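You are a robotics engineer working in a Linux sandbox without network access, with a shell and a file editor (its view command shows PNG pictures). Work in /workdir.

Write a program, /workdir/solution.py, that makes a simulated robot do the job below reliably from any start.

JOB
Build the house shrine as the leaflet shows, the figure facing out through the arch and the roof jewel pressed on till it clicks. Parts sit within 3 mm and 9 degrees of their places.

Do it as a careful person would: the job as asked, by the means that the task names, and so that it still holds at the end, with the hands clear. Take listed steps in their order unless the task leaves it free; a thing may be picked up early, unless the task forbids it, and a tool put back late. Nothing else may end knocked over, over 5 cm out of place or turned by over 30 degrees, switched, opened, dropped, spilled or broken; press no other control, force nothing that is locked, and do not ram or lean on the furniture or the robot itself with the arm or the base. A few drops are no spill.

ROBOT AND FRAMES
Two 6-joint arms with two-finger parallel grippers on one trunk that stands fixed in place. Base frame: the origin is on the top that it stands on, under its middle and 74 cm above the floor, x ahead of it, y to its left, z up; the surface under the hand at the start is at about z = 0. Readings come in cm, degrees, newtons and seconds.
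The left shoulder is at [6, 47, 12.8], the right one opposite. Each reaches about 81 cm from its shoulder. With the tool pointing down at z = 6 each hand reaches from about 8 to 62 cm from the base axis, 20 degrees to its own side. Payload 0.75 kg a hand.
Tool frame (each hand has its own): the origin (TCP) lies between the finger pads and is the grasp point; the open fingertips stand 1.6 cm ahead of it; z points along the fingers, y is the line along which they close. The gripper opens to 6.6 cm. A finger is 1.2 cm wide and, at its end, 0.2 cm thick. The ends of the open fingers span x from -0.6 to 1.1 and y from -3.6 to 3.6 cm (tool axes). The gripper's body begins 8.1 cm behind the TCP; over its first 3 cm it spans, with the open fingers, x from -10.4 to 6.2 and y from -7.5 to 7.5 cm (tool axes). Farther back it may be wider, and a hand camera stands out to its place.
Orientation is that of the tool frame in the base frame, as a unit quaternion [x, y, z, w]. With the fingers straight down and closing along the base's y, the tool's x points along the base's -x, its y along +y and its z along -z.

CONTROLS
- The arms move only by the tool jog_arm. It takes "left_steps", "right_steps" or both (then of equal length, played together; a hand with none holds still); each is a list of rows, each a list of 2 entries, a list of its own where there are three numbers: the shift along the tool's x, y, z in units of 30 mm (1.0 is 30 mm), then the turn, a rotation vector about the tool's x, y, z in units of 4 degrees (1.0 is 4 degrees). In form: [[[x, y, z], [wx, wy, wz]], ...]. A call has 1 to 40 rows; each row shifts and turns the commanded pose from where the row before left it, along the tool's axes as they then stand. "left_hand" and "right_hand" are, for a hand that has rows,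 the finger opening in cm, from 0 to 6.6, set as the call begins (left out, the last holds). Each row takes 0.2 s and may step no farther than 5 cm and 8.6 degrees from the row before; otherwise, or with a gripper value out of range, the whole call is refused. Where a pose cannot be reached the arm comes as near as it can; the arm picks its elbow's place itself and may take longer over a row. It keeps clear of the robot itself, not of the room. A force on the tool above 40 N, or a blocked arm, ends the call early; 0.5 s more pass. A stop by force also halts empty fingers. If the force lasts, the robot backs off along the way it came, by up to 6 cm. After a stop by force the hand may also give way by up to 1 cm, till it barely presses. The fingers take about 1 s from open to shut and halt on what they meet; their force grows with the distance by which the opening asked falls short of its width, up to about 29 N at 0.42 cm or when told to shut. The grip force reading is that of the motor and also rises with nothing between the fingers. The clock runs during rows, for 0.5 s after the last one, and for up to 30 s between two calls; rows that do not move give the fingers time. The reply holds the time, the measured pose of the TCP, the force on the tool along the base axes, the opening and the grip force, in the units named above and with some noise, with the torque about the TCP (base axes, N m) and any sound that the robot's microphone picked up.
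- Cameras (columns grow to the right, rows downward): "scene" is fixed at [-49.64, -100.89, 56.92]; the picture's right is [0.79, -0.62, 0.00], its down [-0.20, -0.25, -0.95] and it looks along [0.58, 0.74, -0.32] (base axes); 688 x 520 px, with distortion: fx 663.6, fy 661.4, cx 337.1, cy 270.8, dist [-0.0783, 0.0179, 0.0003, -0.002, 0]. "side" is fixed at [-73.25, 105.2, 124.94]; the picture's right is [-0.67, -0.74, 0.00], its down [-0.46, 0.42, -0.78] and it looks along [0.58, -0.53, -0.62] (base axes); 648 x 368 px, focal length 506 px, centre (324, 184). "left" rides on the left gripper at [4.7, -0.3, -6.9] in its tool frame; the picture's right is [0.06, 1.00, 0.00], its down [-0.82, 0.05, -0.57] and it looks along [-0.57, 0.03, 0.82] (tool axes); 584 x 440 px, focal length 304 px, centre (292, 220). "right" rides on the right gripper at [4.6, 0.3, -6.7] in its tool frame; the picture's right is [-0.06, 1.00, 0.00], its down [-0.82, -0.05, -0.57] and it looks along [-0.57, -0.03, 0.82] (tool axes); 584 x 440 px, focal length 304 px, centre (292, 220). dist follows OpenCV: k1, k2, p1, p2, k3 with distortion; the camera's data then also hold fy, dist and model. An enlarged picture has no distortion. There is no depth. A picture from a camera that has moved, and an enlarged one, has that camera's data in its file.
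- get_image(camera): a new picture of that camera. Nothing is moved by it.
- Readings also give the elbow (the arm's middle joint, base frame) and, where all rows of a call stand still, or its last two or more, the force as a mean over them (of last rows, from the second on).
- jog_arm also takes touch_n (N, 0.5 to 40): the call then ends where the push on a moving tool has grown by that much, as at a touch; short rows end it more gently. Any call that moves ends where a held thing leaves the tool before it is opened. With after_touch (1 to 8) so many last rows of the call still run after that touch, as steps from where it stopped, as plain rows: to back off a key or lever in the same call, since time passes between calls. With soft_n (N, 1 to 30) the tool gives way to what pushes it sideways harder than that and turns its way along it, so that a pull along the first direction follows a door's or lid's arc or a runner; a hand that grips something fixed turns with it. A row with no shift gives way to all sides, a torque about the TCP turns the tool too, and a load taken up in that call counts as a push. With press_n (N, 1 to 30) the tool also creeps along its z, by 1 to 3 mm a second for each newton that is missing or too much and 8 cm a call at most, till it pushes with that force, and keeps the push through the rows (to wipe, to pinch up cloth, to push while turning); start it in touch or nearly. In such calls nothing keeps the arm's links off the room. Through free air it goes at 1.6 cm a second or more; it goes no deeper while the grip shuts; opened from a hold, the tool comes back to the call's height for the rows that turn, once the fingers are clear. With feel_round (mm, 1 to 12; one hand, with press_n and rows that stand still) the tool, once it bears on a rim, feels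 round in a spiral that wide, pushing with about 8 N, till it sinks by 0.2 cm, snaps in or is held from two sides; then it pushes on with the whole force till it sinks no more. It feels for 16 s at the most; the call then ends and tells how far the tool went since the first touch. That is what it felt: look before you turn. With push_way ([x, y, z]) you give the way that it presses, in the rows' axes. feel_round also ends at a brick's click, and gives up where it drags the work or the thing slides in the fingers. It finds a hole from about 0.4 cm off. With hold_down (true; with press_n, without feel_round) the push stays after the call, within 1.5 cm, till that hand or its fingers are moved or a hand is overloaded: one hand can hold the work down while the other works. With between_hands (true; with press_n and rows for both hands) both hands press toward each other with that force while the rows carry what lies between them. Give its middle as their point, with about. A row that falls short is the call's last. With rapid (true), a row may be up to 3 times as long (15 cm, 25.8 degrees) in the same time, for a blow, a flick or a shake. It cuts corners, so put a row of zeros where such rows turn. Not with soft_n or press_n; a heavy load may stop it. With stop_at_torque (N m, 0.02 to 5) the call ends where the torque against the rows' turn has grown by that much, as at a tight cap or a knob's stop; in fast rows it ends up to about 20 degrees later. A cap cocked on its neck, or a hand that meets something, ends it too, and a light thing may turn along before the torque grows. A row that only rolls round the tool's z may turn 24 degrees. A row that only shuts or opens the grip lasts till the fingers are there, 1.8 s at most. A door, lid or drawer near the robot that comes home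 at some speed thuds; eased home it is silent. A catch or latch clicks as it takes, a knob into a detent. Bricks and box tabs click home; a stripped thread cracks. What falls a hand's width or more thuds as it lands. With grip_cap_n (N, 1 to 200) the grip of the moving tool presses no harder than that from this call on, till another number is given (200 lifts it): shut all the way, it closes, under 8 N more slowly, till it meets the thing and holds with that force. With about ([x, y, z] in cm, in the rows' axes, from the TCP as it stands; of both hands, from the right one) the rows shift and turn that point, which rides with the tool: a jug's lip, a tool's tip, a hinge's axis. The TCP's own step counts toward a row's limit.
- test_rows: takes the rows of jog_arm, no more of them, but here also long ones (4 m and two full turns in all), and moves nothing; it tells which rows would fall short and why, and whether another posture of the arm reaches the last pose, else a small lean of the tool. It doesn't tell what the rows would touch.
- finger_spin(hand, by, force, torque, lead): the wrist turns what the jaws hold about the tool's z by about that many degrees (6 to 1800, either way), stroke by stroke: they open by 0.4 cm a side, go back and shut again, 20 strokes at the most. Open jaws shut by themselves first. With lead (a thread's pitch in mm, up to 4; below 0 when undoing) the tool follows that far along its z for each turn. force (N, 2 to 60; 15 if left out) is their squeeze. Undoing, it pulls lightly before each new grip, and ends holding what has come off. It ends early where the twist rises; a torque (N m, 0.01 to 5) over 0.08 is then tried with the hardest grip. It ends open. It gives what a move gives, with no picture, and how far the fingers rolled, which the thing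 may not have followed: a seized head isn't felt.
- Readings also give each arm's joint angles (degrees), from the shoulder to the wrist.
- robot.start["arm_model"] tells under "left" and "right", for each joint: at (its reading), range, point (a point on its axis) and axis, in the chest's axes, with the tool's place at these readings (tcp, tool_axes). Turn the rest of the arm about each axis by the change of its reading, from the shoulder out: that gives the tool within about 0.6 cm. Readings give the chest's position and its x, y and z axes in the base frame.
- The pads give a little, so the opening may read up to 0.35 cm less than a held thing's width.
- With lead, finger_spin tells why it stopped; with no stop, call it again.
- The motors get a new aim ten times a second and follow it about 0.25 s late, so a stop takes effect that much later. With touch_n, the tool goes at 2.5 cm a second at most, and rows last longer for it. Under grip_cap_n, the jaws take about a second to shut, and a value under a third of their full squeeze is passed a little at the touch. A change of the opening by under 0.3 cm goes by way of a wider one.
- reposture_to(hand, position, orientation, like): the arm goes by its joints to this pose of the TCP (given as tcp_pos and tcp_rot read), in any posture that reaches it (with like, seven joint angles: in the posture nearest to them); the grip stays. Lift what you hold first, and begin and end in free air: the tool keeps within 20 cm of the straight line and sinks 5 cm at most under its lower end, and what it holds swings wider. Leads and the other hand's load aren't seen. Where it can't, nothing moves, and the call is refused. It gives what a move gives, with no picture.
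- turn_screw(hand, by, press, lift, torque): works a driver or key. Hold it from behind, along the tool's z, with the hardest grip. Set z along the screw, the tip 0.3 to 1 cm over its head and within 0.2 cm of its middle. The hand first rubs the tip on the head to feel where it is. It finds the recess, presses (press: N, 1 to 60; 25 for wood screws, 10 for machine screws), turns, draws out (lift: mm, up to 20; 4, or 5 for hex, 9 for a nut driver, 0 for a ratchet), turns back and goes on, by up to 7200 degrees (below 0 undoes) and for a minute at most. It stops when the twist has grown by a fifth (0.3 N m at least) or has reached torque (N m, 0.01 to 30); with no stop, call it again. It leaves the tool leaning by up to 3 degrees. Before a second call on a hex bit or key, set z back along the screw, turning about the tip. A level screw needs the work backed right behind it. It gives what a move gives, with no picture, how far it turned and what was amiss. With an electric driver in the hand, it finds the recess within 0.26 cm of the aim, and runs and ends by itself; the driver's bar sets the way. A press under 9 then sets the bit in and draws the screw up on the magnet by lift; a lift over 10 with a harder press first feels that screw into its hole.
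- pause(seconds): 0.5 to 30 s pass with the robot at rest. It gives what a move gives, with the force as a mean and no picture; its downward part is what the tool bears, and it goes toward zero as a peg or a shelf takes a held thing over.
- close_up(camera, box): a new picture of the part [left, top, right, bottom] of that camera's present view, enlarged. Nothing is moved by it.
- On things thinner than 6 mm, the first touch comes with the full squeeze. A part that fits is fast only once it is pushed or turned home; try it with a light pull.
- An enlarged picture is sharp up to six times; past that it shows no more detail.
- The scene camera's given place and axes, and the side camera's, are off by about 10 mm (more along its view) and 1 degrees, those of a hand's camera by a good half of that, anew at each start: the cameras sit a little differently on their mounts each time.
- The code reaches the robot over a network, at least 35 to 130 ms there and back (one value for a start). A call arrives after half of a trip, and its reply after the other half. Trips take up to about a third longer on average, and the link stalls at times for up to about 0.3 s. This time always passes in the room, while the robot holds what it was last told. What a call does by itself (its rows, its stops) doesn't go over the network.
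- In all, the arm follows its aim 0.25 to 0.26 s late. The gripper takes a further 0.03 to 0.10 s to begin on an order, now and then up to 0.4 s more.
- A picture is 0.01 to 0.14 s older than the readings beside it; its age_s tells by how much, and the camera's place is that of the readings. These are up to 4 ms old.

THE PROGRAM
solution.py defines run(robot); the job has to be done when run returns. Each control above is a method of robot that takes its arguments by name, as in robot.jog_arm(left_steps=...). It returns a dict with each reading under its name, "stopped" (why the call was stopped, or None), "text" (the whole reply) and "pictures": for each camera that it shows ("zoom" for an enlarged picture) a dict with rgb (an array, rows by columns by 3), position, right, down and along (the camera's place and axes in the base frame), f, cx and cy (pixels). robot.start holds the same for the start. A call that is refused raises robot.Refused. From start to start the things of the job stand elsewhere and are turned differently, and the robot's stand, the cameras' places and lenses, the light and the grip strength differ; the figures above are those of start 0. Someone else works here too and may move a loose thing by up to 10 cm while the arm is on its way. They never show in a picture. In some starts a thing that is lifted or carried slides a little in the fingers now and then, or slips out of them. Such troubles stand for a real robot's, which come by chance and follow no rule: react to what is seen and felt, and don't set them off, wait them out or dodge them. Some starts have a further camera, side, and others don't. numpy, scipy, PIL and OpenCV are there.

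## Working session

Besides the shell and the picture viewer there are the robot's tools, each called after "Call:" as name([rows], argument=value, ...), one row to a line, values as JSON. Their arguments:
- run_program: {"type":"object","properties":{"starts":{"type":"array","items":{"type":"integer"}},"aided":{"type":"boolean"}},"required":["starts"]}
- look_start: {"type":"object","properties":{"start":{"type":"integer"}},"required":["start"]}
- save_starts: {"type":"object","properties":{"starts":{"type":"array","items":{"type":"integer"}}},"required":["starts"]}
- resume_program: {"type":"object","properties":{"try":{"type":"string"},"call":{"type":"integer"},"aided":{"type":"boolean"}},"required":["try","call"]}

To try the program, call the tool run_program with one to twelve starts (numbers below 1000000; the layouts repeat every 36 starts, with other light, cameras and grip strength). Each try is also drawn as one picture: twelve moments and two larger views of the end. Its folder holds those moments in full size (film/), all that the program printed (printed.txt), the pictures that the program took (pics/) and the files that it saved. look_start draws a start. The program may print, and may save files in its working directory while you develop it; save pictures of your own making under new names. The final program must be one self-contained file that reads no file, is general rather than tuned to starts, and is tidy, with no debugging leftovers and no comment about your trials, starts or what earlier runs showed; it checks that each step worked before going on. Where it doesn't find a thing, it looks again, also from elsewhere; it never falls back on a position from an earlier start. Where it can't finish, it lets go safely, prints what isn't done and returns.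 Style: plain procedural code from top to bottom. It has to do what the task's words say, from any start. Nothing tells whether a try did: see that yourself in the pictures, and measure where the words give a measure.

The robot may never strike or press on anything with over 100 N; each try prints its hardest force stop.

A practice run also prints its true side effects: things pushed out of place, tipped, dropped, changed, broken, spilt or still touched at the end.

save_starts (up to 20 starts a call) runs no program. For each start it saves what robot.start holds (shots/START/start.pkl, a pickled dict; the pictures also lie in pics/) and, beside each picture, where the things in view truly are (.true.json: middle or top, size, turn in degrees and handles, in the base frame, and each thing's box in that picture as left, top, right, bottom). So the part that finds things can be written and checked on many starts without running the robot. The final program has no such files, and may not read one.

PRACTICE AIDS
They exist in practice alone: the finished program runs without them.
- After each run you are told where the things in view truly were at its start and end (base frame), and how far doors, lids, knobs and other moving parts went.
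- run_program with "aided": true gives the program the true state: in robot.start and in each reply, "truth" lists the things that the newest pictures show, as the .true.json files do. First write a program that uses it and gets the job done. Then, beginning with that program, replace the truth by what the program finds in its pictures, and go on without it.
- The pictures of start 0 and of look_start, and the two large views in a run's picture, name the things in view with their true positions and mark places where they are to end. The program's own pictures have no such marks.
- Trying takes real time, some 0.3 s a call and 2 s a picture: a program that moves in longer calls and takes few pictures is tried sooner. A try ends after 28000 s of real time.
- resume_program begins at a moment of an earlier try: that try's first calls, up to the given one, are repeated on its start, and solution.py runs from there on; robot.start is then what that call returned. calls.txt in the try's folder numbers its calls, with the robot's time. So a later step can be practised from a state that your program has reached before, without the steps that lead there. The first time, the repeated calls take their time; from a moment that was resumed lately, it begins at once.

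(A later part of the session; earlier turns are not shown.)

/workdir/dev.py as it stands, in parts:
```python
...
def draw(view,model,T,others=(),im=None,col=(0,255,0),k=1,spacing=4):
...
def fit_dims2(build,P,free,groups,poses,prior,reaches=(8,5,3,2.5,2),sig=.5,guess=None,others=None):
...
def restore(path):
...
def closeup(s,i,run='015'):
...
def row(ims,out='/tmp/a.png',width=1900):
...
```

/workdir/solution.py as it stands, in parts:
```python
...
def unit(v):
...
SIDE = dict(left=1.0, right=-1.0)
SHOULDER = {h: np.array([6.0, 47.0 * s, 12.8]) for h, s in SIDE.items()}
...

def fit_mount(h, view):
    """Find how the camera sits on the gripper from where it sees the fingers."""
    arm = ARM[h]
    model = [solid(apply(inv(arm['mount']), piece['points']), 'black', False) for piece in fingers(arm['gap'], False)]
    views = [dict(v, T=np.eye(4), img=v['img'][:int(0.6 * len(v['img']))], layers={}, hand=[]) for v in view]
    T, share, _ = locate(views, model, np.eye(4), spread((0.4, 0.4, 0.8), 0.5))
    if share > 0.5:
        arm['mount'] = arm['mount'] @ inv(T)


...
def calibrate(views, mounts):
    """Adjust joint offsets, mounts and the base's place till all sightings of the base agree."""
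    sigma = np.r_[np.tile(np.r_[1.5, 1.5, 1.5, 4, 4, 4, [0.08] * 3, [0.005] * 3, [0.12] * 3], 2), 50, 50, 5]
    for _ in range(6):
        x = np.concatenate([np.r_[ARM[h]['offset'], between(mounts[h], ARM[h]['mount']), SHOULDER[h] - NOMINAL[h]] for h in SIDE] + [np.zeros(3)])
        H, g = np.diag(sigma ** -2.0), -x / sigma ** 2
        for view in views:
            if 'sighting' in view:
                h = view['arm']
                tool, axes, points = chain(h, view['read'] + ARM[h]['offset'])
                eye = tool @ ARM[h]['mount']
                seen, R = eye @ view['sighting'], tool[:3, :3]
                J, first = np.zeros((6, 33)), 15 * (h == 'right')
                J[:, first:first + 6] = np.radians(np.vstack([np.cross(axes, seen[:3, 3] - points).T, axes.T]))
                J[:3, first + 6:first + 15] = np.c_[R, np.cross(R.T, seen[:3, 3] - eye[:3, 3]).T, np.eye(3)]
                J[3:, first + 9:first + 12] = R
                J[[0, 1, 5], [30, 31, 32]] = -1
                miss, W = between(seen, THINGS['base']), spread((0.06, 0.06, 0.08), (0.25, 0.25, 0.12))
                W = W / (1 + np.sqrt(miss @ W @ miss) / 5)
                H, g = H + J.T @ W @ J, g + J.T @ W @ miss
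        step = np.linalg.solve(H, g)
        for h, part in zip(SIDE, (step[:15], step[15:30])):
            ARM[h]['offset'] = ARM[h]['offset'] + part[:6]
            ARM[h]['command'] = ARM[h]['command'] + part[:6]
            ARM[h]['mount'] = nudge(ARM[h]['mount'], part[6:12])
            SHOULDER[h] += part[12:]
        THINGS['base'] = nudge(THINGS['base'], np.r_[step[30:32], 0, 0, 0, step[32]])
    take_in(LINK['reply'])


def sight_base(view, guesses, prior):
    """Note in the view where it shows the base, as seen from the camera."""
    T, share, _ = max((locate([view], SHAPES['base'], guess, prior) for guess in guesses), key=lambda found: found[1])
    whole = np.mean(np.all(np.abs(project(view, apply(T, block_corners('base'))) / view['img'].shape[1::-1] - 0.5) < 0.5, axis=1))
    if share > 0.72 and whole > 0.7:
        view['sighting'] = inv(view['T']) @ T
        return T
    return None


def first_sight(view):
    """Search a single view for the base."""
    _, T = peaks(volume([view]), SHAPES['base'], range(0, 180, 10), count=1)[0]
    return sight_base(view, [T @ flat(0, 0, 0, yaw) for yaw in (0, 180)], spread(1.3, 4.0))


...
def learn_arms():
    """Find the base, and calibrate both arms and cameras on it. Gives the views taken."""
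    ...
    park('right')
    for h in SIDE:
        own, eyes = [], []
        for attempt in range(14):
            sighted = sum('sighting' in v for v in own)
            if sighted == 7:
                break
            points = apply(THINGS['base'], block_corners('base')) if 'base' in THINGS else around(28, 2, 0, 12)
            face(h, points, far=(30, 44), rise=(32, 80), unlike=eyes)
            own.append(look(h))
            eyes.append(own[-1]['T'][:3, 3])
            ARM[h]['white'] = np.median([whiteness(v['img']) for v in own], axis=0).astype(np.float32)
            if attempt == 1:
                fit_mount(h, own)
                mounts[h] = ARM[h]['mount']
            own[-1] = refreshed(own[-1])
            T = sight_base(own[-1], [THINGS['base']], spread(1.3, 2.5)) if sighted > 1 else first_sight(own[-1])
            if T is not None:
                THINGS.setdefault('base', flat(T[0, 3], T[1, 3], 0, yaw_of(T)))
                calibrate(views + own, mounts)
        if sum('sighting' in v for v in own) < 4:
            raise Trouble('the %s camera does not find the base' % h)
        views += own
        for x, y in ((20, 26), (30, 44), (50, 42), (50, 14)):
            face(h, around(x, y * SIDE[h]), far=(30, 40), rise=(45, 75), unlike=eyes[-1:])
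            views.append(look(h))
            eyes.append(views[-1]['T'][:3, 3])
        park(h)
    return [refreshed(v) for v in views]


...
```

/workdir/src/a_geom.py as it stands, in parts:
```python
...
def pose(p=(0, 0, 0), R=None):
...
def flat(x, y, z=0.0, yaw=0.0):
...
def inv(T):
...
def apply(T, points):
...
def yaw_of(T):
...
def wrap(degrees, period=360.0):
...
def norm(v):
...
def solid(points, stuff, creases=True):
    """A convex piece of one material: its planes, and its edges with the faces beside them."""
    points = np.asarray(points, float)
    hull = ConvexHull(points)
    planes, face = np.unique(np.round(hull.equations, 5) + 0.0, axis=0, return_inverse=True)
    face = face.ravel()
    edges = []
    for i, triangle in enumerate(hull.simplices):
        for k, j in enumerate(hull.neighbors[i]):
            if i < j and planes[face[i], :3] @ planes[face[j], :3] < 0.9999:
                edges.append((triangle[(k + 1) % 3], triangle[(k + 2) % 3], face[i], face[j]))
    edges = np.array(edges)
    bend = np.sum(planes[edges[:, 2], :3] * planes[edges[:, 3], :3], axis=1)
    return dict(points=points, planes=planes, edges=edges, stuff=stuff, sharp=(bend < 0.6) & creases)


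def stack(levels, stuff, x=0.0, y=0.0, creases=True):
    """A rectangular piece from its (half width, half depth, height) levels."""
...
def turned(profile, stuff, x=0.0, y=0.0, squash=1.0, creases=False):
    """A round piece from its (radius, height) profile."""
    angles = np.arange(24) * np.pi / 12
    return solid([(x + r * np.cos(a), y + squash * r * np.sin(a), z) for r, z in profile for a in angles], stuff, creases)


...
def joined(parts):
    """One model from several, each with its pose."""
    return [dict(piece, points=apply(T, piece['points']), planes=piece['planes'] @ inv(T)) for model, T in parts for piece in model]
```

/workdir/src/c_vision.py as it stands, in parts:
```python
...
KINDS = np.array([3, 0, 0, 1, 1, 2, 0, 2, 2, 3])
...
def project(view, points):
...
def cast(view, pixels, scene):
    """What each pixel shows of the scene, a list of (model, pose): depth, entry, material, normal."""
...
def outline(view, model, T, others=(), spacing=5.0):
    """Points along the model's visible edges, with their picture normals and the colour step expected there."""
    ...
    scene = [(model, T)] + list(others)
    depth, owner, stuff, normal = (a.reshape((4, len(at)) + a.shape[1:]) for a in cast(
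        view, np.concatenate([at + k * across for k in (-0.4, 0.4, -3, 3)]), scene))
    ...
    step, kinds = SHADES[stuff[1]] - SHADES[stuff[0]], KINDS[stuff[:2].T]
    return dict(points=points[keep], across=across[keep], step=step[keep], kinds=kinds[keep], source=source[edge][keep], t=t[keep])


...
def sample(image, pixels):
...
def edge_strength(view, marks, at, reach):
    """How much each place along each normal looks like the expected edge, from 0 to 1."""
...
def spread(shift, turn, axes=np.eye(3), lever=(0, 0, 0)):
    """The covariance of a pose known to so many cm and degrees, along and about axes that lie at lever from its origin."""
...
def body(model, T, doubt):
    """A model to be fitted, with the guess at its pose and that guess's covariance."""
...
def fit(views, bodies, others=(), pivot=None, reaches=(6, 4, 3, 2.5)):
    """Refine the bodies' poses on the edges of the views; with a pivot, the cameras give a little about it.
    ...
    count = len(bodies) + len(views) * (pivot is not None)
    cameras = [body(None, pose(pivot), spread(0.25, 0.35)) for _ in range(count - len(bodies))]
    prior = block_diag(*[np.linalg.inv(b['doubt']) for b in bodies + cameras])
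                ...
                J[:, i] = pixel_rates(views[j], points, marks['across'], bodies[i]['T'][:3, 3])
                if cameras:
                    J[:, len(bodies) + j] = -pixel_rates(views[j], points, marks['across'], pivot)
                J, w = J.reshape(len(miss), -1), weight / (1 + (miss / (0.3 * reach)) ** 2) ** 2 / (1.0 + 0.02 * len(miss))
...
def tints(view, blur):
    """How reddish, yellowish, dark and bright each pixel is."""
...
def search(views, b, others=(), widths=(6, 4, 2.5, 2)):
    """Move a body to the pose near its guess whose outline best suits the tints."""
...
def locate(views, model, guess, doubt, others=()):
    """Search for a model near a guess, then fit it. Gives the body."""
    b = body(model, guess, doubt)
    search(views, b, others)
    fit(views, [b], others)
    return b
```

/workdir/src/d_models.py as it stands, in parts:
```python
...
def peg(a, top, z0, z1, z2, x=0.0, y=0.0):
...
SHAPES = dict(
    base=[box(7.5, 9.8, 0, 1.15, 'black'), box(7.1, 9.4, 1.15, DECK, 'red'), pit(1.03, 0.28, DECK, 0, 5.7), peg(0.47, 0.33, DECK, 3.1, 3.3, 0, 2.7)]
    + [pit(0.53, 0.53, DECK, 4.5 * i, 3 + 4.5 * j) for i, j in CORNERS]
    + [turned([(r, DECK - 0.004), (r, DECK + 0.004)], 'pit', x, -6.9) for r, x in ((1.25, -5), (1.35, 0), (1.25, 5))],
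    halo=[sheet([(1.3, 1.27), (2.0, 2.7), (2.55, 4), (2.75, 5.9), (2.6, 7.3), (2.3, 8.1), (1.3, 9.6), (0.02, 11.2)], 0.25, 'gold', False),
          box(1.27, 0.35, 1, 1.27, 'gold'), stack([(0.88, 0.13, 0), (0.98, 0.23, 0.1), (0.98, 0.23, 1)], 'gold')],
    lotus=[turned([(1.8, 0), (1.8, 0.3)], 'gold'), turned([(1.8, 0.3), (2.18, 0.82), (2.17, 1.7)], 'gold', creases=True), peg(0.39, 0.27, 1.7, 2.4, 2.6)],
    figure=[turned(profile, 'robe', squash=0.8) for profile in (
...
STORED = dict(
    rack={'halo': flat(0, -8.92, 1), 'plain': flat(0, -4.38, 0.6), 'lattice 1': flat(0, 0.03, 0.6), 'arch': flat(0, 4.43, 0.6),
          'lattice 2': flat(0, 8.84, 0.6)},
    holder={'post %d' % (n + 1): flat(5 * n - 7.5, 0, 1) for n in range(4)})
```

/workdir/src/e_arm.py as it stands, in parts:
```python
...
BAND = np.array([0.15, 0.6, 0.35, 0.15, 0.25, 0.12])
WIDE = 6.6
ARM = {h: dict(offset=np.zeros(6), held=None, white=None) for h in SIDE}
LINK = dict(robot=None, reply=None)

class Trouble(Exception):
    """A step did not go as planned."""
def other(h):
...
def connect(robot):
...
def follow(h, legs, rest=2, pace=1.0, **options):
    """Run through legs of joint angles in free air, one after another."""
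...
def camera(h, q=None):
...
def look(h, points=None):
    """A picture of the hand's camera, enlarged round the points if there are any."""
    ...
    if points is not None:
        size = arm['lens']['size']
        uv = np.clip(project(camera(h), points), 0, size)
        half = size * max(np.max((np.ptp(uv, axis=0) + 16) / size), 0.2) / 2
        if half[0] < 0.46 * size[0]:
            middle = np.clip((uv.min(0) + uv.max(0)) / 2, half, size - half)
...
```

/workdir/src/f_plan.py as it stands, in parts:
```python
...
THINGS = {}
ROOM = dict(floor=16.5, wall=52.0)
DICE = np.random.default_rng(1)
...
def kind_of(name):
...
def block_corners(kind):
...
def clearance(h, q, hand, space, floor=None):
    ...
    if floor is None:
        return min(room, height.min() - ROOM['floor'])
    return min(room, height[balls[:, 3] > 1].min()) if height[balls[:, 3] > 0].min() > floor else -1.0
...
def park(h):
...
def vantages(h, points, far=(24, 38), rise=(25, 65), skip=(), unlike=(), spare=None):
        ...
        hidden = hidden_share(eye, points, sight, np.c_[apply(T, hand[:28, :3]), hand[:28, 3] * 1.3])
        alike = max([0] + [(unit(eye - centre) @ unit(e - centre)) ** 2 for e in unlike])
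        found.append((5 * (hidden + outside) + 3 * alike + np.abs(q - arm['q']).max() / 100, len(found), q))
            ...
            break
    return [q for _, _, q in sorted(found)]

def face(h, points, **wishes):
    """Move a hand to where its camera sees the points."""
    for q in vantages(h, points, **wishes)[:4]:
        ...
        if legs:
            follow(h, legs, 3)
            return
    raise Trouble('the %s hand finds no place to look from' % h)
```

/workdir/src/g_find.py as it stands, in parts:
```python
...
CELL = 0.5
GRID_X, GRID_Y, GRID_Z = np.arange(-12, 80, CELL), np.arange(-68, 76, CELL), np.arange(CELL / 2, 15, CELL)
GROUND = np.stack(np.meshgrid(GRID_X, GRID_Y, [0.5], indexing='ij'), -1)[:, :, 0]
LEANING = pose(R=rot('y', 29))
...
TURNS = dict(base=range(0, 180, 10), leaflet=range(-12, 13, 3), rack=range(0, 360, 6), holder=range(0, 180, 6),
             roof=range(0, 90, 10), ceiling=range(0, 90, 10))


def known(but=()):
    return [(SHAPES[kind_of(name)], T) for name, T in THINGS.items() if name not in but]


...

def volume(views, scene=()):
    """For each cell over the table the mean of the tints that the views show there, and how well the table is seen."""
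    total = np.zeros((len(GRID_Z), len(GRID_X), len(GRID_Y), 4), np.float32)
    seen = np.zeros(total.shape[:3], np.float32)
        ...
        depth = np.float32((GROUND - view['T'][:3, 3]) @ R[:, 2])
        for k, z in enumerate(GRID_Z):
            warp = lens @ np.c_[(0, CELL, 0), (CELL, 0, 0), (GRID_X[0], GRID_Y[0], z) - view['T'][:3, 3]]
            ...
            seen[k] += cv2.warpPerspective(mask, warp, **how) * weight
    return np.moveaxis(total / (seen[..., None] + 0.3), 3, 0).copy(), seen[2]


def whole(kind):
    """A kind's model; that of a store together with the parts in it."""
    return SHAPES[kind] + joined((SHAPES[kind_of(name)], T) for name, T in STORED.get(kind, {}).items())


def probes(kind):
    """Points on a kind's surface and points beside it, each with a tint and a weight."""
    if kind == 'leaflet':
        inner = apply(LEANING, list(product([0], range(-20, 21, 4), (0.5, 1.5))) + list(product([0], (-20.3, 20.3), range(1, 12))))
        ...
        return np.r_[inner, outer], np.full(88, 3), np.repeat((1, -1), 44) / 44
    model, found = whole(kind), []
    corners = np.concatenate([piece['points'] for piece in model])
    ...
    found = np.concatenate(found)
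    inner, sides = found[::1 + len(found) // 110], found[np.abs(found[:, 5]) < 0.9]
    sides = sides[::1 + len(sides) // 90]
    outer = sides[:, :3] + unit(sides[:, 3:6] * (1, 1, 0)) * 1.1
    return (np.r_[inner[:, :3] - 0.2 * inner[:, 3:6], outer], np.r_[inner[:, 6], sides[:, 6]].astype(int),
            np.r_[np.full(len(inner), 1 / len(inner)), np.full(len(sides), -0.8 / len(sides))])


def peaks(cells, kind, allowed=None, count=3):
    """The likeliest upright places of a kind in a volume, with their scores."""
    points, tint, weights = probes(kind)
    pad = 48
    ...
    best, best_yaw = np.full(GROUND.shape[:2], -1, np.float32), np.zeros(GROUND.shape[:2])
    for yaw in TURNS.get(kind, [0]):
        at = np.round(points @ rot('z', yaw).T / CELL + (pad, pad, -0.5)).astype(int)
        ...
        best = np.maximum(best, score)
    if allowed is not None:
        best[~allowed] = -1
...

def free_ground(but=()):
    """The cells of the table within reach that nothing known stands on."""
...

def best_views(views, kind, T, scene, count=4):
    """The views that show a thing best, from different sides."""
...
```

```bash
cd /workdir; cat >> src/c_vision.py <<'EOF'


def likeness(view, model, T, others):
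    """How well a posed model explains the edges and the tints of a picture."""
    scene, size = list(others) + view['hand'], np.array(view['img'].shape[1::-1])
    marks = outline(view, model, T, scene, 3)
    if len(marks['t']) < 6:
        return 0.0
    at = project(view, apply(T, marks['points']))
    edges = edge_strength(view, marks, at, 1.5)[1].max(1)
    pixels = np.stack(np.meshgrid(*np.linspace(*np.clip([at.min(0) - 6, at.max(0) + 6], 1, size - 1), 32).T), -1)
    _, owner, stuff, _ = cast(view, pixels.reshape(-1, 2), [(model, T)] + scene)
    wrong = np.abs(sample(tints(view, 1.0), pixels).reshape(-1, 4) - np.eye(4)[KINDS[stuff]]) @ (2, 4, 0, 0)
    return np.mean(edges / (edges + 0.03)) - np.mean(wrong * (owner == 0))


def spin(views, b, yaws, others=()):
    """Turn a body about its own axis to the likeliest of the yaws, and fit it there."""
    for turns in (yaws, range(-12, 13, 4)):
        b['T'] = max((b['T'] @ flat(0, 0, 0, yaw) for yaw in turns), key=lambda T: sum(likeness(v, b['model'], T, others) for v in views))
        b['guess'], b['doubt'] = pose(b['guess'][:3, 3], b['T'][:3, :3]), b['doubt'] + spread(0, (0, 0, 5), b['T'][:3, :3])
        fit(views, [b], others, b['T'][:3, 3])
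EOF
cat >> dev.py <<'EOF'
def shrink(v,P,scale=30):
    k=min(1,scale*norm(P[:3,3]-v['T'][:3,3])/v['f'])
    return dict(v,img=cv2.resize(v['img'],None,fx=k,fy=k,interpolation=cv2.INTER_AREA),f=v['f']*k,c=v['c']*k,layers={})
EOF
cat > t.py <<'EOF'
from dev import *
import time
from itertools import combinations
SPINS=dict(figure=range(0,360,12),lotus=range(0,90,6))
rng=np.random.default_rng(0)
for s,idx,kind,per in ((35,(0,1,2,3,4,5),'figure',360),(13,(0,1,2,3,5),'lotus',90),(35,(17,18,19,22),'lotus',90)):
  for c in list(combinations(idx,1))+list(combinations(idx[:5],2)):
    out=[];t0=time.time()
    for k in range(3):
        vs=[shrink(*closeup(s,i)) for i in c];P=closeup(s,c[0])[1]
        b=locate(vs,SHAPES[kind],P@flat(*rng.normal(size=2)*.4,0,rng.uniform(0,360)),spread((.5,.5,.1),.3))
        spin(vs,b,SPINS[kind])
        out.append((round(float(wrap(yaw_of(b['T'])-yaw_of(P),per)),1),round(float(b['share']),2)))
    print(s,c,out,round(time.time()-t0,1))
EOF
python t.py
```

```text
35 (0,) [(1.3, 0.66), (-23.3, 0.47), (-162.2, 0.42)] 4.4
35 (1,) [(-0.8, 0.83), (-1.0, 0.82), (-0.8, 0.82)] 3.8
35 (2,) [(-0.9, 0.89), (-12.7, 0.5), (-0.8, 0.88)] 3.9
35 (3,) [(2.2, 0.84), (2.0, 0.83), (2.0, 0.83)] 4.1
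35 (4,) [(-9.5, 0.72), (-28.9, 0.36), (-28.0, 0.36)] 3.3
35 (5,) [(0.9, 0.62), (6.1, 0.28), (1.1, 0.63)] 3.8
35 (0, 1) [(159.8, 0.4), (-0.5, 0.76), (3.0, 0.46)] 5.9
35 (0, 2) [(-0.4, 0.81), (129.6, 0.3), (0.6, 0.8)] 5.8
35 (0, 3) [(2.0, 0.61), (1.8, 0.76), (1.6, 0.75)] 5.5
35 (0, 4) [(-8.9, 0.59), (0.9, 0.68), (-7.3, 0.63)] 5.2
35 (1, 2) [(-0.6, 0.85), (-0.7, 0.85), (-0.7, 0.85)] 5.4
35 (1, 3) [(0.1, 0.84), (0.1, 0.83), (0.3, 0.84)] 5.7
35 (1, 4) [(-156.5, 0.52), (-0.6, 0.7), (-0.7, 0.78)] 5.5
35 (2, 3) [(1.3, 0.87), (1.3, 0.87), (1.4, 0.86)] 5.1
35 (2, 4) [(-0.7, 0.53), (-0.6, 0.8), (-0.0, 0.8)] 5.5
35 (3, 4) [(2.1, 0.76), (2.0, 0.78), (2.6, 0.57)] 5.2
13 (0,) [(0.2, 0.7), (2.2, 0.68), (0.0, 0.7)] 1.6
13 (1,) [(-10.4, 0.74), (1.7, 0.88), (0.9, 0.87)] 1.1
13 (2,) [(-3.6, 0.85), (-0.3, 0.87), (-0.3, 0.87)] 1.0
13 (3,) [(-2.6, 0.88), (-1.8, 0.88), (-2.8, 0.88)] 1.1
13 (5,) [(-0.8, 0.73), (0.4, 0.73), (0.3, 0.74)] 1.5
13 (0, 1) [(1.0, 0.83), (1.6, 0.84), (1.2, 0.83)] 2.4
13 (0, 2) [(0.6, 0.81), (-0.1, 0.81), (-1.1, 0.8)] 2.4
13 (0, 3) [(-2.8, 0.78), (-2.4, 0.76), (-2.7, 0.78)] 2.3
13 (0, 5) [(-0.2, 0.69), (0.0, 0.72), (0.1, 0.69)] 2.6
13 (1, 2) [(1.0, 0.9), (-0.0, 0.92), (0.9, 0.91)] 2.1
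13 (1, 3) [(-1.9, 0.81), (-2.1, 0.86), (-1.8, 0.81)] 2.1
13 (1, 5) [(0.4, 0.75), (0.4, 0.77), (0.3, 0.77)] 2.1
13 (2, 3) [(-2.7, 0.83), (-3.1, 0.82), (-3.4, 0.85)] 1.8
13 (2, 5) [(0.0, 0.73), (-0.0, 0.75), (-0.1, 0.73)] 2.0
13 (3, 5) [(-1.6, 0.8), (-1.2, 0.8), (-1.7, 0.81)] 2.0
35 (17,) [(12.9, 0.67), (13.3, 0.67), (13.0, 0.67)] 1.1
35 (18,) [(-0.5, 0.91), (-0.1, 0.9), (-0.1, 0.9)] 1.1
35 (19,) [(0.0, 0.81), (0.1, 0.86), (-1.2, 0.88)] 1.1
35 (22,) [(-0.2, 0.69), (-0.6, 0.69), (0.1, 0.68)] 1.4
35 (17, 18) [(0.7, 0.81), (0.2, 0.81), (0.8, 0.81)] 2.9
35 (17, 19) [(-0.1, 0.76), (-0.2, 0.77), (-0.3, 0.77)] 2.9
35 (17, 22) [(-0.1, 0.7), (-0.6, 0.7), (0.2, 0.69)] 3.9
35 (18, 19) [(-0.5, 0.87), (-0.3, 0.89), (0.0, 0.9)] 3.7
35 (18, 22) [(0.2, 0.78), (0.4, 0.78), (0.4, 0.78)] 3.6
35 (19, 22) [(-0.5, 0.73), (-0.5, 0.74), (-0.2, 0.74)] 2.9
```

```bash
cd /workdir; python - <<'EOF'
s=open('src/c_vision.py').read()
s=s[:s.index("def spin(")]+'''def recognise(views, model, guess, doubt, yaws, others=()):
    """Locate a model at each of several turns about its own axis; gives the likeliest body."""
    first = locate(views, model, guess, doubt, others)
    if len(yaws) == 1:
        return first
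    doubt = spread(np.minimum(np.sqrt(np.diag(doubt)[:3]), 0.25), (0.3, 0.3, 5))
    found = [locate(views, model, first['T'] @ flat(0, 0, 0, yaw), doubt, others) for yaw in yaws]
    return max(found, key=lambda b: sum(likeness(view, model, b['T'], others) for view in b['views']))
'''
s=s.replace('''    b = body(model, guess, doubt)
    search(views, b, others)
    fit(views, [b], others)
    return b''','''    b = dict(body(model, guess, doubt), views=[dict(view) for view in views])
    search(views, b, others)
    fit(b['views'], [b], others, b['T'][:3, 3] if len(views) > 1 else None)
    return b''')
s=s.replace("spread(0.25, 0.35)","spread(0.15, 0.35)")
open('src/c_vision.py','w').write(s)
EOF
cat > t.py <<'EOF'
from dev import *
import time,sys
from itertools import combinations
SPINS=dict(figure=range(0,360,20),lotus=range(0,90,12))
rng=np.random.default_rng(0)
for s,idx,kind,per in (((35,(0,1,2,3,4,5),'figure',360),),((13,(0,1,2,3,5),'lotus',90),(35,(17,18,19,22),'lotus',90)))[int(sys.argv[1])]:
  out=[];t0=time.time()
  for c in list(combinations(idx,1))+list(combinations(idx[:5],2)):
    for k in range(2):
        vs=[shrink(*closeup(s,i)) for i in c];P=closeup(s,c[0])[1]
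        b=recognise(vs,SHAPES[kind],P@flat(*rng.normal(size=2)*.4,0,rng.uniform(0,360)),spread((.5,.5,.1),.3),SPINS[kind])
        out.append(f"{c}:{wrap(yaw_of(b['T'])-yaw_of(P),per):.0f}/{b['share']:.2f}")
  print(s,' '.join(out),round((time.time()-t0)/len(out),1))
EOF
python t.py 0 & python t.py 1; wait
```

```text
13 (0,):-2/0.65 (0,):2/0.67 (1,):-3/0.60 (1,):-1/0.61 (2,):-6/0.60 (2,):7/0.58 (3,):5/0.60 (3,):-2/0.57 (5,):0/0.57 (5,):1/0.63 (0, 1):-2/0.69 (0, 1):-4/0.71 (0, 2):11/0.67 (0, 2):-1/0.73 (0, 3):-2/0.76 (0, 3):-1/0.77 (0, 5):-1/0.69 (0, 5):1/0.70 (1, 2):-3/0.85 (1, 2):1/0.86 (1, 3):-5/0.81 (1, 3):-3/0.81 (1, 5):0/0.69 (1, 5):-0/0.72 (2, 3):-4/0.81 (2, 3):-3/0.82 (2, 5):-0/0.71 (2, 5):-1/0.71 (3, 5):-2/0.80 (3, 5):0/0.77 2.7
35 (17,):-1/0.69 (17,):-1/0.69 (18,):-1/0.77 (18,):-3/0.84 (19,):3/0.80 (19,):-1/0.78 (22,):-1/0.71 (22,):-0/0.68 (17, 18):0/0.77 (17, 18):-1/0.78 (17, 19):-1/0.74 (17, 19):-8/0.73 (17, 22):0/0.69 (17, 22):0/0.71 (18, 19):2/0.86 (18, 19):-2/0.84 (18, 22):1/0.75 (18, 22):0/0.76 (19, 22):-1/0.74 (19, 22):-0/0.74 2.2
35 (0,):-1/0.60 (0,):6/0.57 (1,):-3/0.66 (1,):-1/0.67 (2,):-7/0.72 (2,):-2/0.88 (3,):3/0.79 (3,):1/0.83 (4,):2/0.71 (4,):-7/0.71 (5,):3/0.59 (5,):-1/0.62 (0, 1):-3/0.68 (0, 1):-1/0.73 (0, 2):-3/0.79 (0, 2):1/0.77 (0, 3):2/0.76 (0, 3):2/0.76 (0, 4):1/0.68 (0, 4):1/0.68 (1, 2):-4/0.74 (1, 2):-2/0.79 (1, 3):2/0.76 (1, 3):2/0.78 (1, 4):-1/0.77 (1, 4):-1/0.77 (2, 3):-0/0.85 (2, 3):1/0.86 (2, 4):-1/0.80 (2, 4):-8/0.70 (3, 4):3/0.75 (3, 4):3/0.75 7.0
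```

```bash
cd /workdir; python - <<'EOF'
s=open('src/a_geom.py').read()
s=s.replace("stuff=stuff, sharp=(bend < 0.6) & creases)","stuff=stuff, sharp=(bend < 0.6) & creases, round=False)")
s=s.replace("""    return solid([(x + r * np.cos(a), y + squash * r * np.sin(a), z) for r, z in profile for a in angles], stuff, creases)""",
"""    points = [(x + r * np.cos(a), y + squash * r * np.sin(a), z) for r, z in profile for a in angles]
    return dict(solid(points, stuff, creases), round=(x, y, squash) == (0, 0, 1))""")
s=s.replace("planes=piece['planes'] @ inv(T)) for","planes=piece['planes'] @ inv(T), round=False) for")
open('src/a_geom.py','w').write(s)
s=open('src/c_vision.py').read()
s=s.replace("""    return dict(points=points[keep], across=across[keep], step=step[keep], kinds=kinds[keep], source=source[edge][keep], t=t[keep])""",
"""    round_ = np.array([piece['round'] for piece in model])[source[edge, 0]]
    return dict(points=points[keep], across=across[keep], step=step[keep], kinds=kinds[keep], round=round_[keep], source=source[edge][keep], t=t[keep])""")
s=s.replace("""                if cameras:
                    J[:, len""","""                axis = bodies[i]['T'][:3, 2]
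                J[:, i, 3:] -= np.outer(marks['round'] * (J[:, i, 3:] @ axis), axis)
                if cameras:
                    J[:, len""")
s=s.replace("""    return max(found, key=lambda b: sum(likeness(view, model, b['T'], others) for view in b['views']))
""","""    best = max(found, key=lambda b: sum(likeness(view, model, b['T'], others) for view in b['views']))
    best['guess'] = best['T']
    fit(best['views'], [best], others, best['T'][:3, 3] if len(views) > 1 else None, (4, 4, 3, 2.5))
    return best
""")
open('src/c_vision.py','w').write(s)
EOF
python t.py 0 & python t.py 1; wait
```

```text
13 (0,):-5/0.63 (0,):4/0.66 (1,):-3/0.61 (1,):-4/0.58 (2,):3/0.64 (2,):8/0.57 (3,):-4/0.68 (3,):-2/0.62 (5,):-2/0.68 (5,):2/0.69 (0, 1):-2/0.76 (0, 1):-3/0.75 (0, 2):-9/0.72 (0, 2):-2/0.79 (0, 3):-4/0.77 (0, 3):-3/0.78 (0, 5):-3/0.70 (0, 5):3/0.67 (1, 2):-0/0.91 (1, 2):1/0.91 (1, 3):-2/0.84 (1, 3):-3/0.84 (1, 5):1/0.80 (1, 5):0/0.77 (2, 3):-3/0.86 (2, 3):-3/0.86 (2, 5):1/0.74 (2, 5):1/0.75 (3, 5):-3/0.79 (3, 5):-1/0.79 2.5
35 (17,):-1/0.69 (17,):-2/0.70 (18,):0/0.85 (18,):-0/0.85 (19,):1/0.81 (19,):-1/0.77 (22,):-1/0.85 (22,):0/0.70 (17, 18):0/0.80 (17, 18):-0/0.79 (17, 19):-1/0.77 (17, 19):-2/0.78 (17, 22):-4/0.76 (17, 22):-7/0.65 (18, 19):0/0.88 (18, 19):-0/0.88 (18, 22):1/0.79 (18, 22):0/0.79 (19, 22):1/0.83 (19, 22):-4/0.77 2.7
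35 (0,):1/0.62 (0,):4/0.55 (1,):-2/0.76 (1,):-1/0.81 (2,):-4/0.83 (2,):-0/0.89 (3,):2/0.83 (3,):2/0.84 (4,):3/0.67 (4,):-8/0.71 (5,):2/0.64 (5,):-0/0.64 (0, 1):-1/0.78 (0, 1):-1/0.78 (0, 2):-0/0.79 (0, 2):1/0.77 (0, 3):2/0.75 (0, 3):2/0.75 (0, 4):1/0.69 (0, 4):1/0.69 (1, 2):-1/0.84 (1, 2):-1/0.84 (1, 3):1/0.85 (1, 3):1/0.85 (1, 4):-1/0.78 (1, 4):-1/0.78 (2, 3):1/0.87 (2, 3):1/0.86 (2, 4):0/0.80 (2, 4):-3/0.79 (3, 4):2/0.76 (3, 4):2/0.75 7.0
```

```bash
cd /workdir; cat > t.py <<'EOF'
from dev import *
ims=[]
for s,i in ((13,0),(13,2),(13,5),(35,17),(35,22),(13,13)):
    v,P=closeup(s,i);b=locate([shrink(v,P)],SHAPES['lotus'],P,spread(.2,(.3,.3,2)));T=b['T']
    uv=project(v,apply(T,block_corners('lotus')*(.85,.85,1)));lo=np.clip(uv.min(0),0,(500,380)).astype(int);hi=np.clip(uv.max(0),lo+50,(584,440)).astype(int)
    f=560/max(hi-lo)
    vv=dict(v,img=cv2.resize(v['img'][lo[1]:hi[1],lo[0]:hi[0]],None,fx=f,fy=f,interpolation=cv2.INTER_CUBIC),f=v['f']*f,c=(v['c']-lo)*f)
    ims.append(cv2.rotate(draw(vv,SHAPES['lotus'],T,spacing=4),cv2.ROTATE_180))
row(ims,width=1700)
EOF
python t.py
```

```text
(no output)
```

View /tmp/a.png

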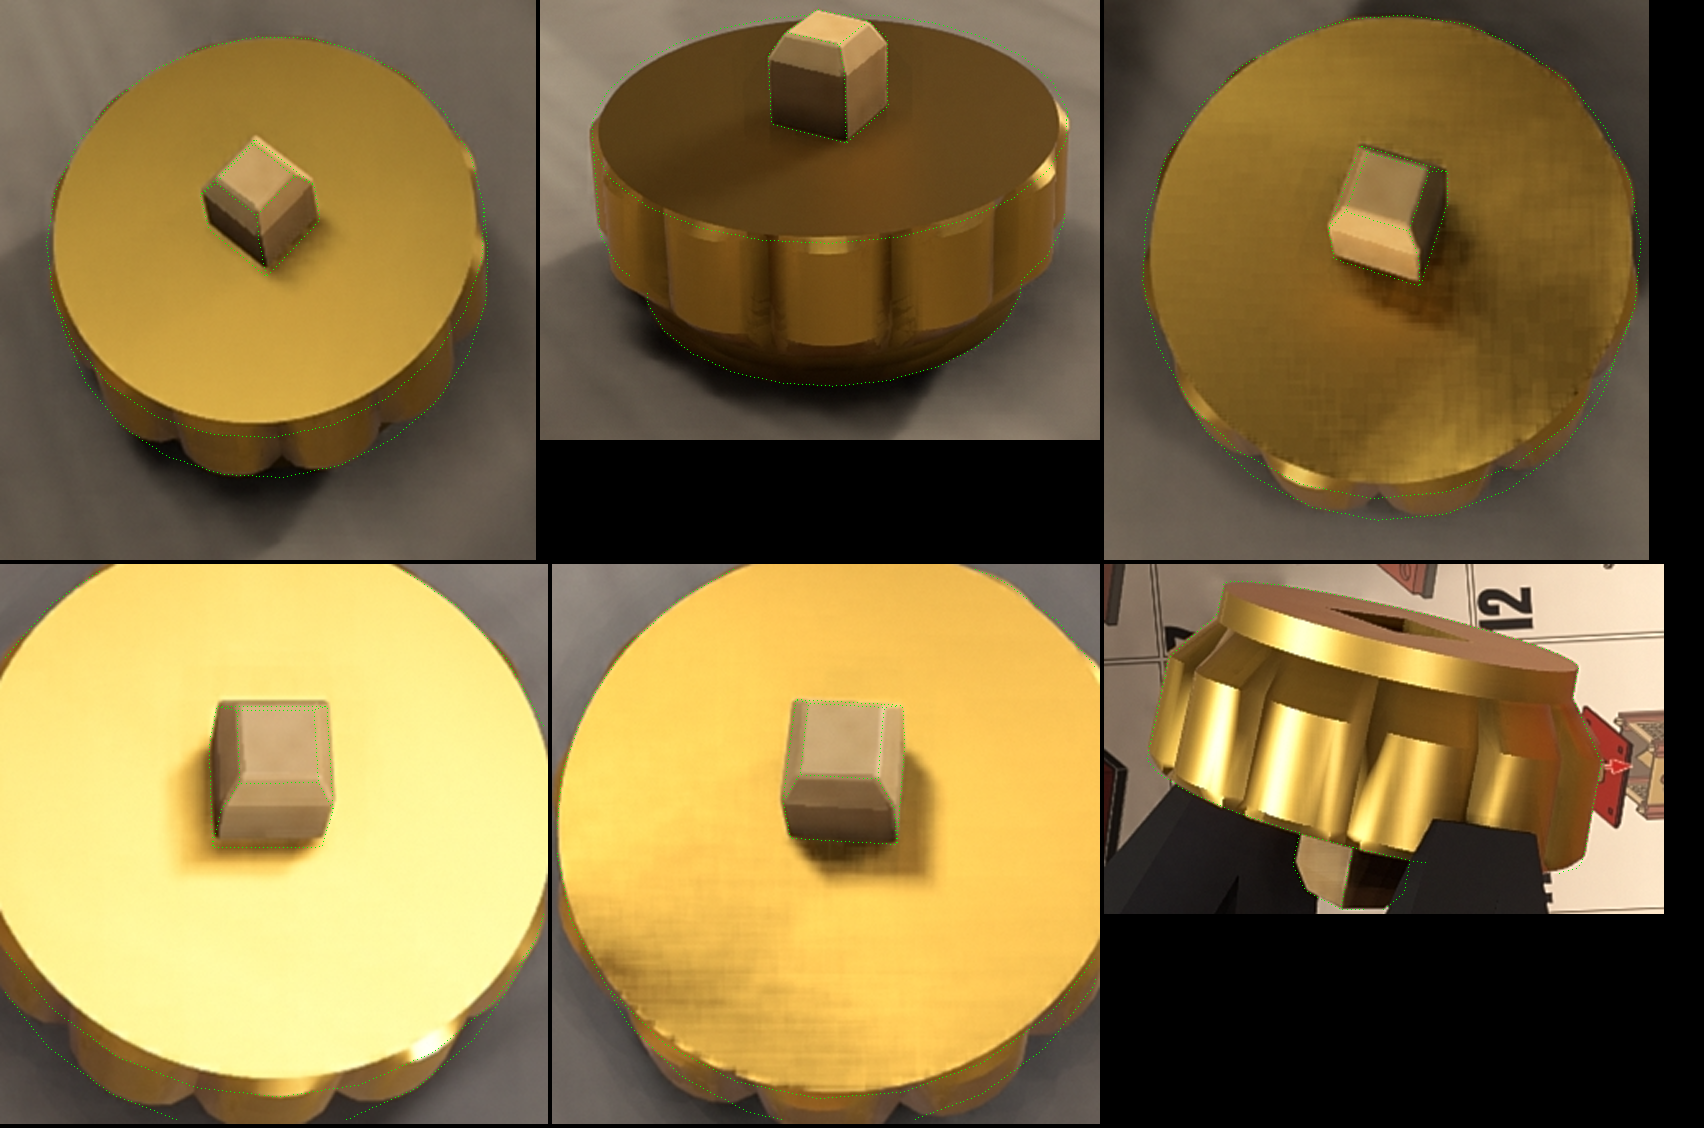

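```bash
cd /workdir; cat > t.py <<'EOF'
from dev import *
vs,Ps=[],[]
for s,name in [(13,'lotus'),(35,'lotus')]:
    L=restore(f'runs/015_start{s}')
    for i,v in enumerate(L['close']):
        if v['name'].startswith(name) and v['tag'] in ('free','under','lifted','hover'):
            v,P=closeup(s,i);b=locate([shrink(v,P)],SHAPES['lotus'],P,spread(.15,(1,1,1)))
            vs.append(v);Ps.append(b['T'])
P=dict(f=1.8,fz=.3,a=2.15,az=.85,b=2.15,bz=1.58,c=2.08,t=1.7,p=.39,q=.27,pz=2.35)
fit_dims2(lambda P,v=None:[turned([(P['f'],0),(P['f'],P['fz'])],'gold'),turned([(P['f'],P['fz']),(P['a'],P['az']),(P['b'],P['bz'])],'gold'),turned([(P['c'],P['bz']),(P['c'],P['t'])],'gold',creases=True),peg(P['p'],P['q'],P['t'],P['pz'],2.6)],P,list(P),[[v] for v in vs],Ps,spread(.12,1.)*0+np.linalg.inv(spread(.12,1.)),reaches=(8,6,4,3,2.5,2.5),sig=.1)
EOF
python t.py
```

```text
f=1.808(0.004) fz=0.292(0.019) a=2.201(0.003) az=0.836(0.011) b=2.115(0.003) bz=1.700(0.003) c=2.114(0.003) t=1.701(0.002) p=0.387(0.002) q=0.266(0.003) pz=2.377(0.009) [0.83, 0.92, 0.87, 0.83, 0.86, 0.84, 0.83, 0.71, 0.83, 0.94, 0.86, 0.87, 0.9, 0.86, 0.91, 0.92, 0.84, 0.84, 0.79, 0.85, 0.85, 0.79]
```

```bash
cd /workdir; python - <<'EOF'
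s=open('src/d_models.py').read()
s=s.replace("(2.18, 0.82), (2.17, 1.7)], 'gold', creases=True), peg(0.39, 0.27, 1.7, 2.4, 2.6)]","(2.2, 0.84), (2.11, 1.7)], 'gold', creases=True), peg(0.39, 0.27, 1.7, 2.38, 2.6)]")
open('src/d_models.py','w').write(s)
s=open('src/e_arm.py').read()
s=s.replace("""        size = arm['lens']['size']
        uv = np.clip(project(camera(h), points), 0, size)
        half = size * max(np.max((np.ptp(uv, axis=0) + 16) / size), 0.2) / 2
""","""        size, far = arm['lens']['size'], norm(np.mean(points, axis=0) - camera(h)['T'][:3, 3])
        uv = np.clip(project(camera(h), points), 0, size)
        half = size * max(np.max((np.ptp(uv, axis=0) + 16) / size), arm['lens']['f'] / (DETAIL * far), 0.2) / 2
""").replace("WIDE = 6.6\n","WIDE = 6.6\nDETAIL = 30.0  # pixels to a cm in enlarged pictures\n")
open('src/e_arm.py','w').write(s)

s=open('src/g_find.py').read()
s=s[:s.index("def best_views(")]
s=s.replace('''def volume(views, scene=()):''','''def volume(views, scene=(), heights=GRID_Z):''').replace("total = np.zeros((len(GRID_Z), len","total = np.zeros((len(heights), len").replace("for k, z in enumerate(GRID_Z):","for k, z in enumerate(heights):").replace("copy(), seen[2]","copy(), seen[0]")
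s=s.replace('''    inner, sides = found[::1 + len(found) // 110], found[np.abs(found[:, 5]) < 0.9]
    sides = sides[::1 + len(sides) // 90]
    outer = sides[:, :3] + unit(sides[:, 3:6] * (1, 1, 0)) * 1.1
    return (np.r_[inner[:, :3] - 0.2 * inner[:, 3:6], outer], np.r_[inner[:, 6], sides[:, 6]].astype(int),
            np.r_[np.full(len(inner), 1 / len(inner)), np.full(len(sides), -0.8 / len(sides))])
''','''    points, tint, weights = [], [], []
    for t in range(3):
        alike = found[(found[:, 6] == t) & (found[:, 2] < GRID_Z[-1])]
        sides = alike[np.abs(alike[:, 5]) < 0.9]
        for part, depth, sign in ((alike, -0.2, 1), (sides, 1.1, -0.8)):
            part = part[::1 + len(part) // 70]
            points.append(part[:, :3] + depth * (part[:, 3:6] if sign > 0 else unit(part[:, 3:6] * (1, 1, 0))))
            tint += [t] * len(part)
            weights += [sign * np.sqrt(len(alike) / len(found)) / max(len(part), 1)] * len(part)
    return np.concatenate(points), tint, weights
''')
s=s.replace('''             roof=range(0, 90, 10), ceiling=range(0, 90, 10))
''','''             roof=range(0, 90, 10), ceiling=range(0, 90, 10))
# The turns that look much alike from afar, and are told apart from near.
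SPINS = dict(base=(0, 180), rack=(0, 180), holder=(0, 180), figure=range(0, 360, 20), lotus=range(0, 90, 12))
LARGE = ['leaflet', 'rack', 'holder', 'roof', 'ceiling']
SMALL = ['figure', 'candlestick 1', 'candlestick 2', 'bowl', 'lotus', 'lid', 'jewel']
''')
s+='''def put(name, T):
    """Note where a thing is, with all that stands in it."""
    THINGS[name] = T
    for part, inside in STORED.get(name, {}).items():
        THINGS[part] = T @ inside


def forget(name):
    for part in [name] + list(STORED.get(name, {})):
        THINGS.pop(part, None)


def bounds(name, T, margin=0.0):
    """The corners of a box round a thing and all that stands in it."""
    points = np.concatenate([block_corners(kind_of(name))] + [
        apply(inside, block_corners(kind_of(part))) for part, inside in STORED.get(name, {}).items()])
    low, high = points.min(0) - (margin, margin, 0), np.minimum(points.max(0), 25 if name != 'leaflet' else (25, 25, 12)) + margin
    return apply(T, list(product(*zip(low, high))))


def watch(points, zoom=True, **wishes):
    """A picture of the points by whichever free hand gets a view of them, or None."""
    hands = sorted((h for h in SIDE if not ARM[h]['held']), key=lambda h: norm(np.mean(points, axis=0) - SHOULDER[h]))
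    for h, make_way in product(hands, (False, True)):
        if make_way and not ARM[other(h)]['held']:
            park(other(h))
        if face(h, points, **wishes):
            return look(h, points if zoom else None)
    return None


def cover(views, times, interest):
    """Add views till the table has been seen so many times wherever it is of interest."""
    interest = interest * free_ground()
    for _ in range(8):
        need = interest * np.clip(1 - volume(views, known(), [1.0])[1] / times, 0, 1)
        need = need * cv2.GaussianBlur(need, (0, 0), 5 / CELL)
        if need.max() < 0.2:
            break
        target = GROUND[np.unravel_index(need.argmax(), need.shape)]
        near = np.linalg.norm(GROUND - target, axis=2) < 12
        points = GROUND[near & (need > 0.2 * need.max())]
        eyes = [v['T'][:3, 3] for v in views[-3:]]
        view = watch(points[::1 + len(points) // 30], False, far=(30, 44), rise=(45, 85), unlike=eyes)
        views += [view] if view else []
        interest = np.where(near, interest * 0.8, interest)


def examine(name, T):
    """Look from near at what may be the thing. Gives the pictures, and its pose if it is."""
    kind, views, points = kind_of(name), [], bounds(name, T, 1.0)
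    size = norm(np.ptp(points, axis=0))
    for rise in ((50, 75), (30, 55), (30, 70))[:3 if kind == 'figure' else 2]:
        view = watch(points, far=(18 + 0.5 * size, 30 + 0.6 * size), rise=rise, unlike=[v['T'][:3, 3] for v in views])
        views += [view] if view else []
    if not views:
        return views, None
    doubt = spread((0.6, 0.6, 0.1), (0.3, 0.3, 3))
    found = recognise(views, whole(name), T, doubt, SPINS.get(kind, [0]), known())
    print('  examined', name, np.round(found['T'][:3, 3], 2), round(yaw_of(found['T']), 1), len(views), 'share %.2f suits %.2f' % (found['share'], found['suits']))
    return views, found['T'] if found['share'] > 0.55 and (found['suits'] > 0.3 or kind == 'leaflet') else None


def seek(names, views, near=None):
    """Find things on the table, round a place if one is given; their likeliest places are examined from near."""
    interest = np.ones(GROUND.shape[:2]) if near is None else np.exp(-(np.linalg.norm(GROUND - near, axis=2) / 20) ** 4)
    refused = []
    for attempt in range(6):
        missing = [name for name in names if name not in THINGS]
        if not missing:
            break
        ROOM['floor'] = min(max(bounds(name, np.eye(4))[:, 2].max() for name in missing + [n for n in SMALL if n not in SEEN]), 25)
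        cover(views, 2 + attempt, interest if attempt < 3 else np.ones_like(interest))
        cells, _ = volume(views, known())
        for name in missing:
            allowed = free_ground() & (interest > 0.3 * (attempt < 3))
            for kind, place in refused:
                allowed &= (kind != kind_of(name)) | (np.linalg.norm(GROUND - place, axis=2) > 2)
            score, T = peaks(cells, name, allowed)
            print(name, 'peak %.2f' % score, T[:2, 3], LINK['reply']['time_s'], len(views))
            if score > 0.12:
                closer, found = examine(name, T @ LEANING if name == 'leaflet' else T)
                views += closer
                if found is None:
                    refused.append((kind_of(name), T[:3, 3]))
                else:
                    put(name, found)
                    SEEN.add(name)
                    if name == 'leaflet':
                        ROOM['wall'] = found[0, 3] + 17
    ROOM['floor'] = 2.0
    missing = [name for name in names if name not in THINGS]
    if missing:
        raise Trouble('not found: ' + ', '.join(missing))
'''
s=s.replace('''def whole(kind):
    """A kind's model; that of a store together with the parts in it."""
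    return SHAPES[kind] + joined((SHAPES[kind_of(name)], T) for name, T in STORED.get(kind, {}).items())
''','''def whole(name):
    """The model of a thing together with all that stands in it."""
    return SHAPES[kind_of(name)] + joined((SHAPES[kind_of(part)], T) for part, T in STORED.get(name, {}).items())
''')
s=s.replace('''def probes(kind):
    """Points on a kind's surface and points beside it, each with a tint and a weight."""
    if kind == 'leaflet':''','''def probes(name):
    """Points on a thing's surface and points beside it, each with a tint and a weight."""
    if name == 'leaflet':''').replace("model, found = whole(kind), []","model, found = whole(name), []")
s=s.replace('''def peaks(cells, kind, allowed=None, count=3):
    """The likeliest upright places of a kind in a volume, with their scores."""
    points, tint, weights = probes(kind)''','''def peaks(cells, name, allowed=True):
    """The likeliest upright place of a thing in a volume, with its score."""
    points, tint, weights = probes(name)''').replace("TURNS.get(kind, [0])","TURNS.get(name, [0])")
a=s.index("    if allowed is not None:");b=s.index("def free_ground")
s=s[:a]+'''    i, j = np.unravel_index(np.where(allowed, best, -1).argmax(), best.shape)
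    return float(best[i, j]), flat(GRID_X[i], GRID_Y[j], 0, best_yaw[i, j])


'''+s[b:]
s=s.replace("LARGE = [","SEEN = set()\nLARGE = [")
open('src/g_find.py','w').write(s)

old=open('src_old/g_find.py').read()
c='\n\n# ---------------------------------------------------------------- calibrating the arms on the base\n\n'+old[old.index('def fit_mount('):]
c=c.replace('''    T, share, _ = locate(views, model, np.eye(4), spread((0.4, 0.4, 0.8), 0.5))
    if share > 0.5:
        arm['mount'] = arm['mount'] @ inv(T)''','''    found = body(model, np.eye(4), spread((0.4, 0.4, 0.8), 0.5))
    search(views, found)
    fit(views, [found])
    if found['share'] > 0.5:
        arm['mount'] = arm['mount'] @ inv(found['T'])''')
c=c.replace("THINGS['base']), spread((0.06, 0.06, 0.08), (0.25, 0.25, 0.12))","THINGS['base']), np.linalg.inv(spread((0.06, 0.06, 0.08), (0.25, 0.25, 0.12)))")
c=c.replace('''    T, share, _ = max((locate([view], SHAPES['base'], guess, prior) for guess in guesses), key=lambda found: found[1])
    whole = np''','''    found = max((locate([view], SHAPES['base'], guess, doubt) for guess in guesses), key=lambda b: b['share'])
    T = found['T']
    shown = np''').replace("def sight_base(view, guesses, prior)","def sight_base(view, guesses, doubt)").replace("if share > 0.72 and whole > 0.7:","if found['share'] > 0.72 and shown > 0.7:")
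c=c.replace("_, T = peaks(volume([view]), SHAPES['base'], range(0, 180, 10), count=1)[0]","_, T = peaks(volume([view])[0], 'base')")
c=c.replace('''            face(h, points, far=(30, 44), rise=(32, 80), unlike=eyes)
''','''            face(h, points, far=(30, 44), rise=(32, 80), unlike=eyes, skip=['base'])
''')
a=c.index("        for x, y in ((20, 26)");b=c.index("        park(h)\n    return")
c=c[:a]+c[b:]
open('src/h_learn.py','w').write(c)
s=open('src/f_plan.py').read()
s=s.replace('''    """Move a hand to where its camera sees the points."""''','''    """Move a hand to where its camera sees the points, if it can."""''')
s=s.replace('''            follow(h, legs, 3)
            return
    raise Trouble('the %s hand finds no place to look from' % h)''','''            follow(h, legs, 3)
            return True
    return False''')
s=s.replace("""    return [q for _, _, q in sorted(found)]""","""    return [q for cost, _, q in sorted(found)]""")
s=s.replace("""        alike = max([0]""","""        if hidden + outside > 0.7:
            continue
        alike = max([0]""")
s=s.replace("ROOM = dict(floor=16.5, wall=52.0)","ROOM = dict(floor=15.0, wall=52.0)")
s=s.replace("return min(room, height.min() - ROOM['floor'])","return min(room, np.min(height - np.maximum(ROOM['floor'], np.minimum(np.abs(balls[:, 1]) - 48, 15))))")
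open('src/f_plan.py','w').write(s)
EOF
git -C /workdir status >/dev/null 2>&1 || true; mv src/h_grip.py src/i_grip.py
cat > exp/e10.py <<'EOF'


def slim(v):
    return {k: x for k, x in v.items() if k not in ('layers', 'hand')}


def run(robot):
    import pickle, time, traceback
    connect(robot)
    views = learn_arms()
    print('learned', LINK['reply']['time_s'], len(views), time.process_time())
    try:
        seek(LARGE, views)
        seek(SMALL, views)
    except Exception:
        traceback.print_exc()
    pickle.dump(dict(views=[slim(v) for v in views], ARM=ARM, SHOULDER=SHOULDER, THINGS=THINGS, ROOM=ROOM), open('log.pkl', 'wb'))
    print(' ' * 1500)
    print('done', LINK['reply']['time_s'], len(views), len(THINGS), time.process_time())
EOF
cat > build.sh <<'EOF'
#!/bin/bash
cd /workdir; cat src/*.py $@ > solution.py; python -m py_compile solution.py && wc -l solution.py
EOF
chmod +x build.sh; ./build.sh exp/e10.py; python -m pyflakes solution.py 2>&1 | head
```

```text
1320 solution.py
python3.13: No module named pyflakes
```

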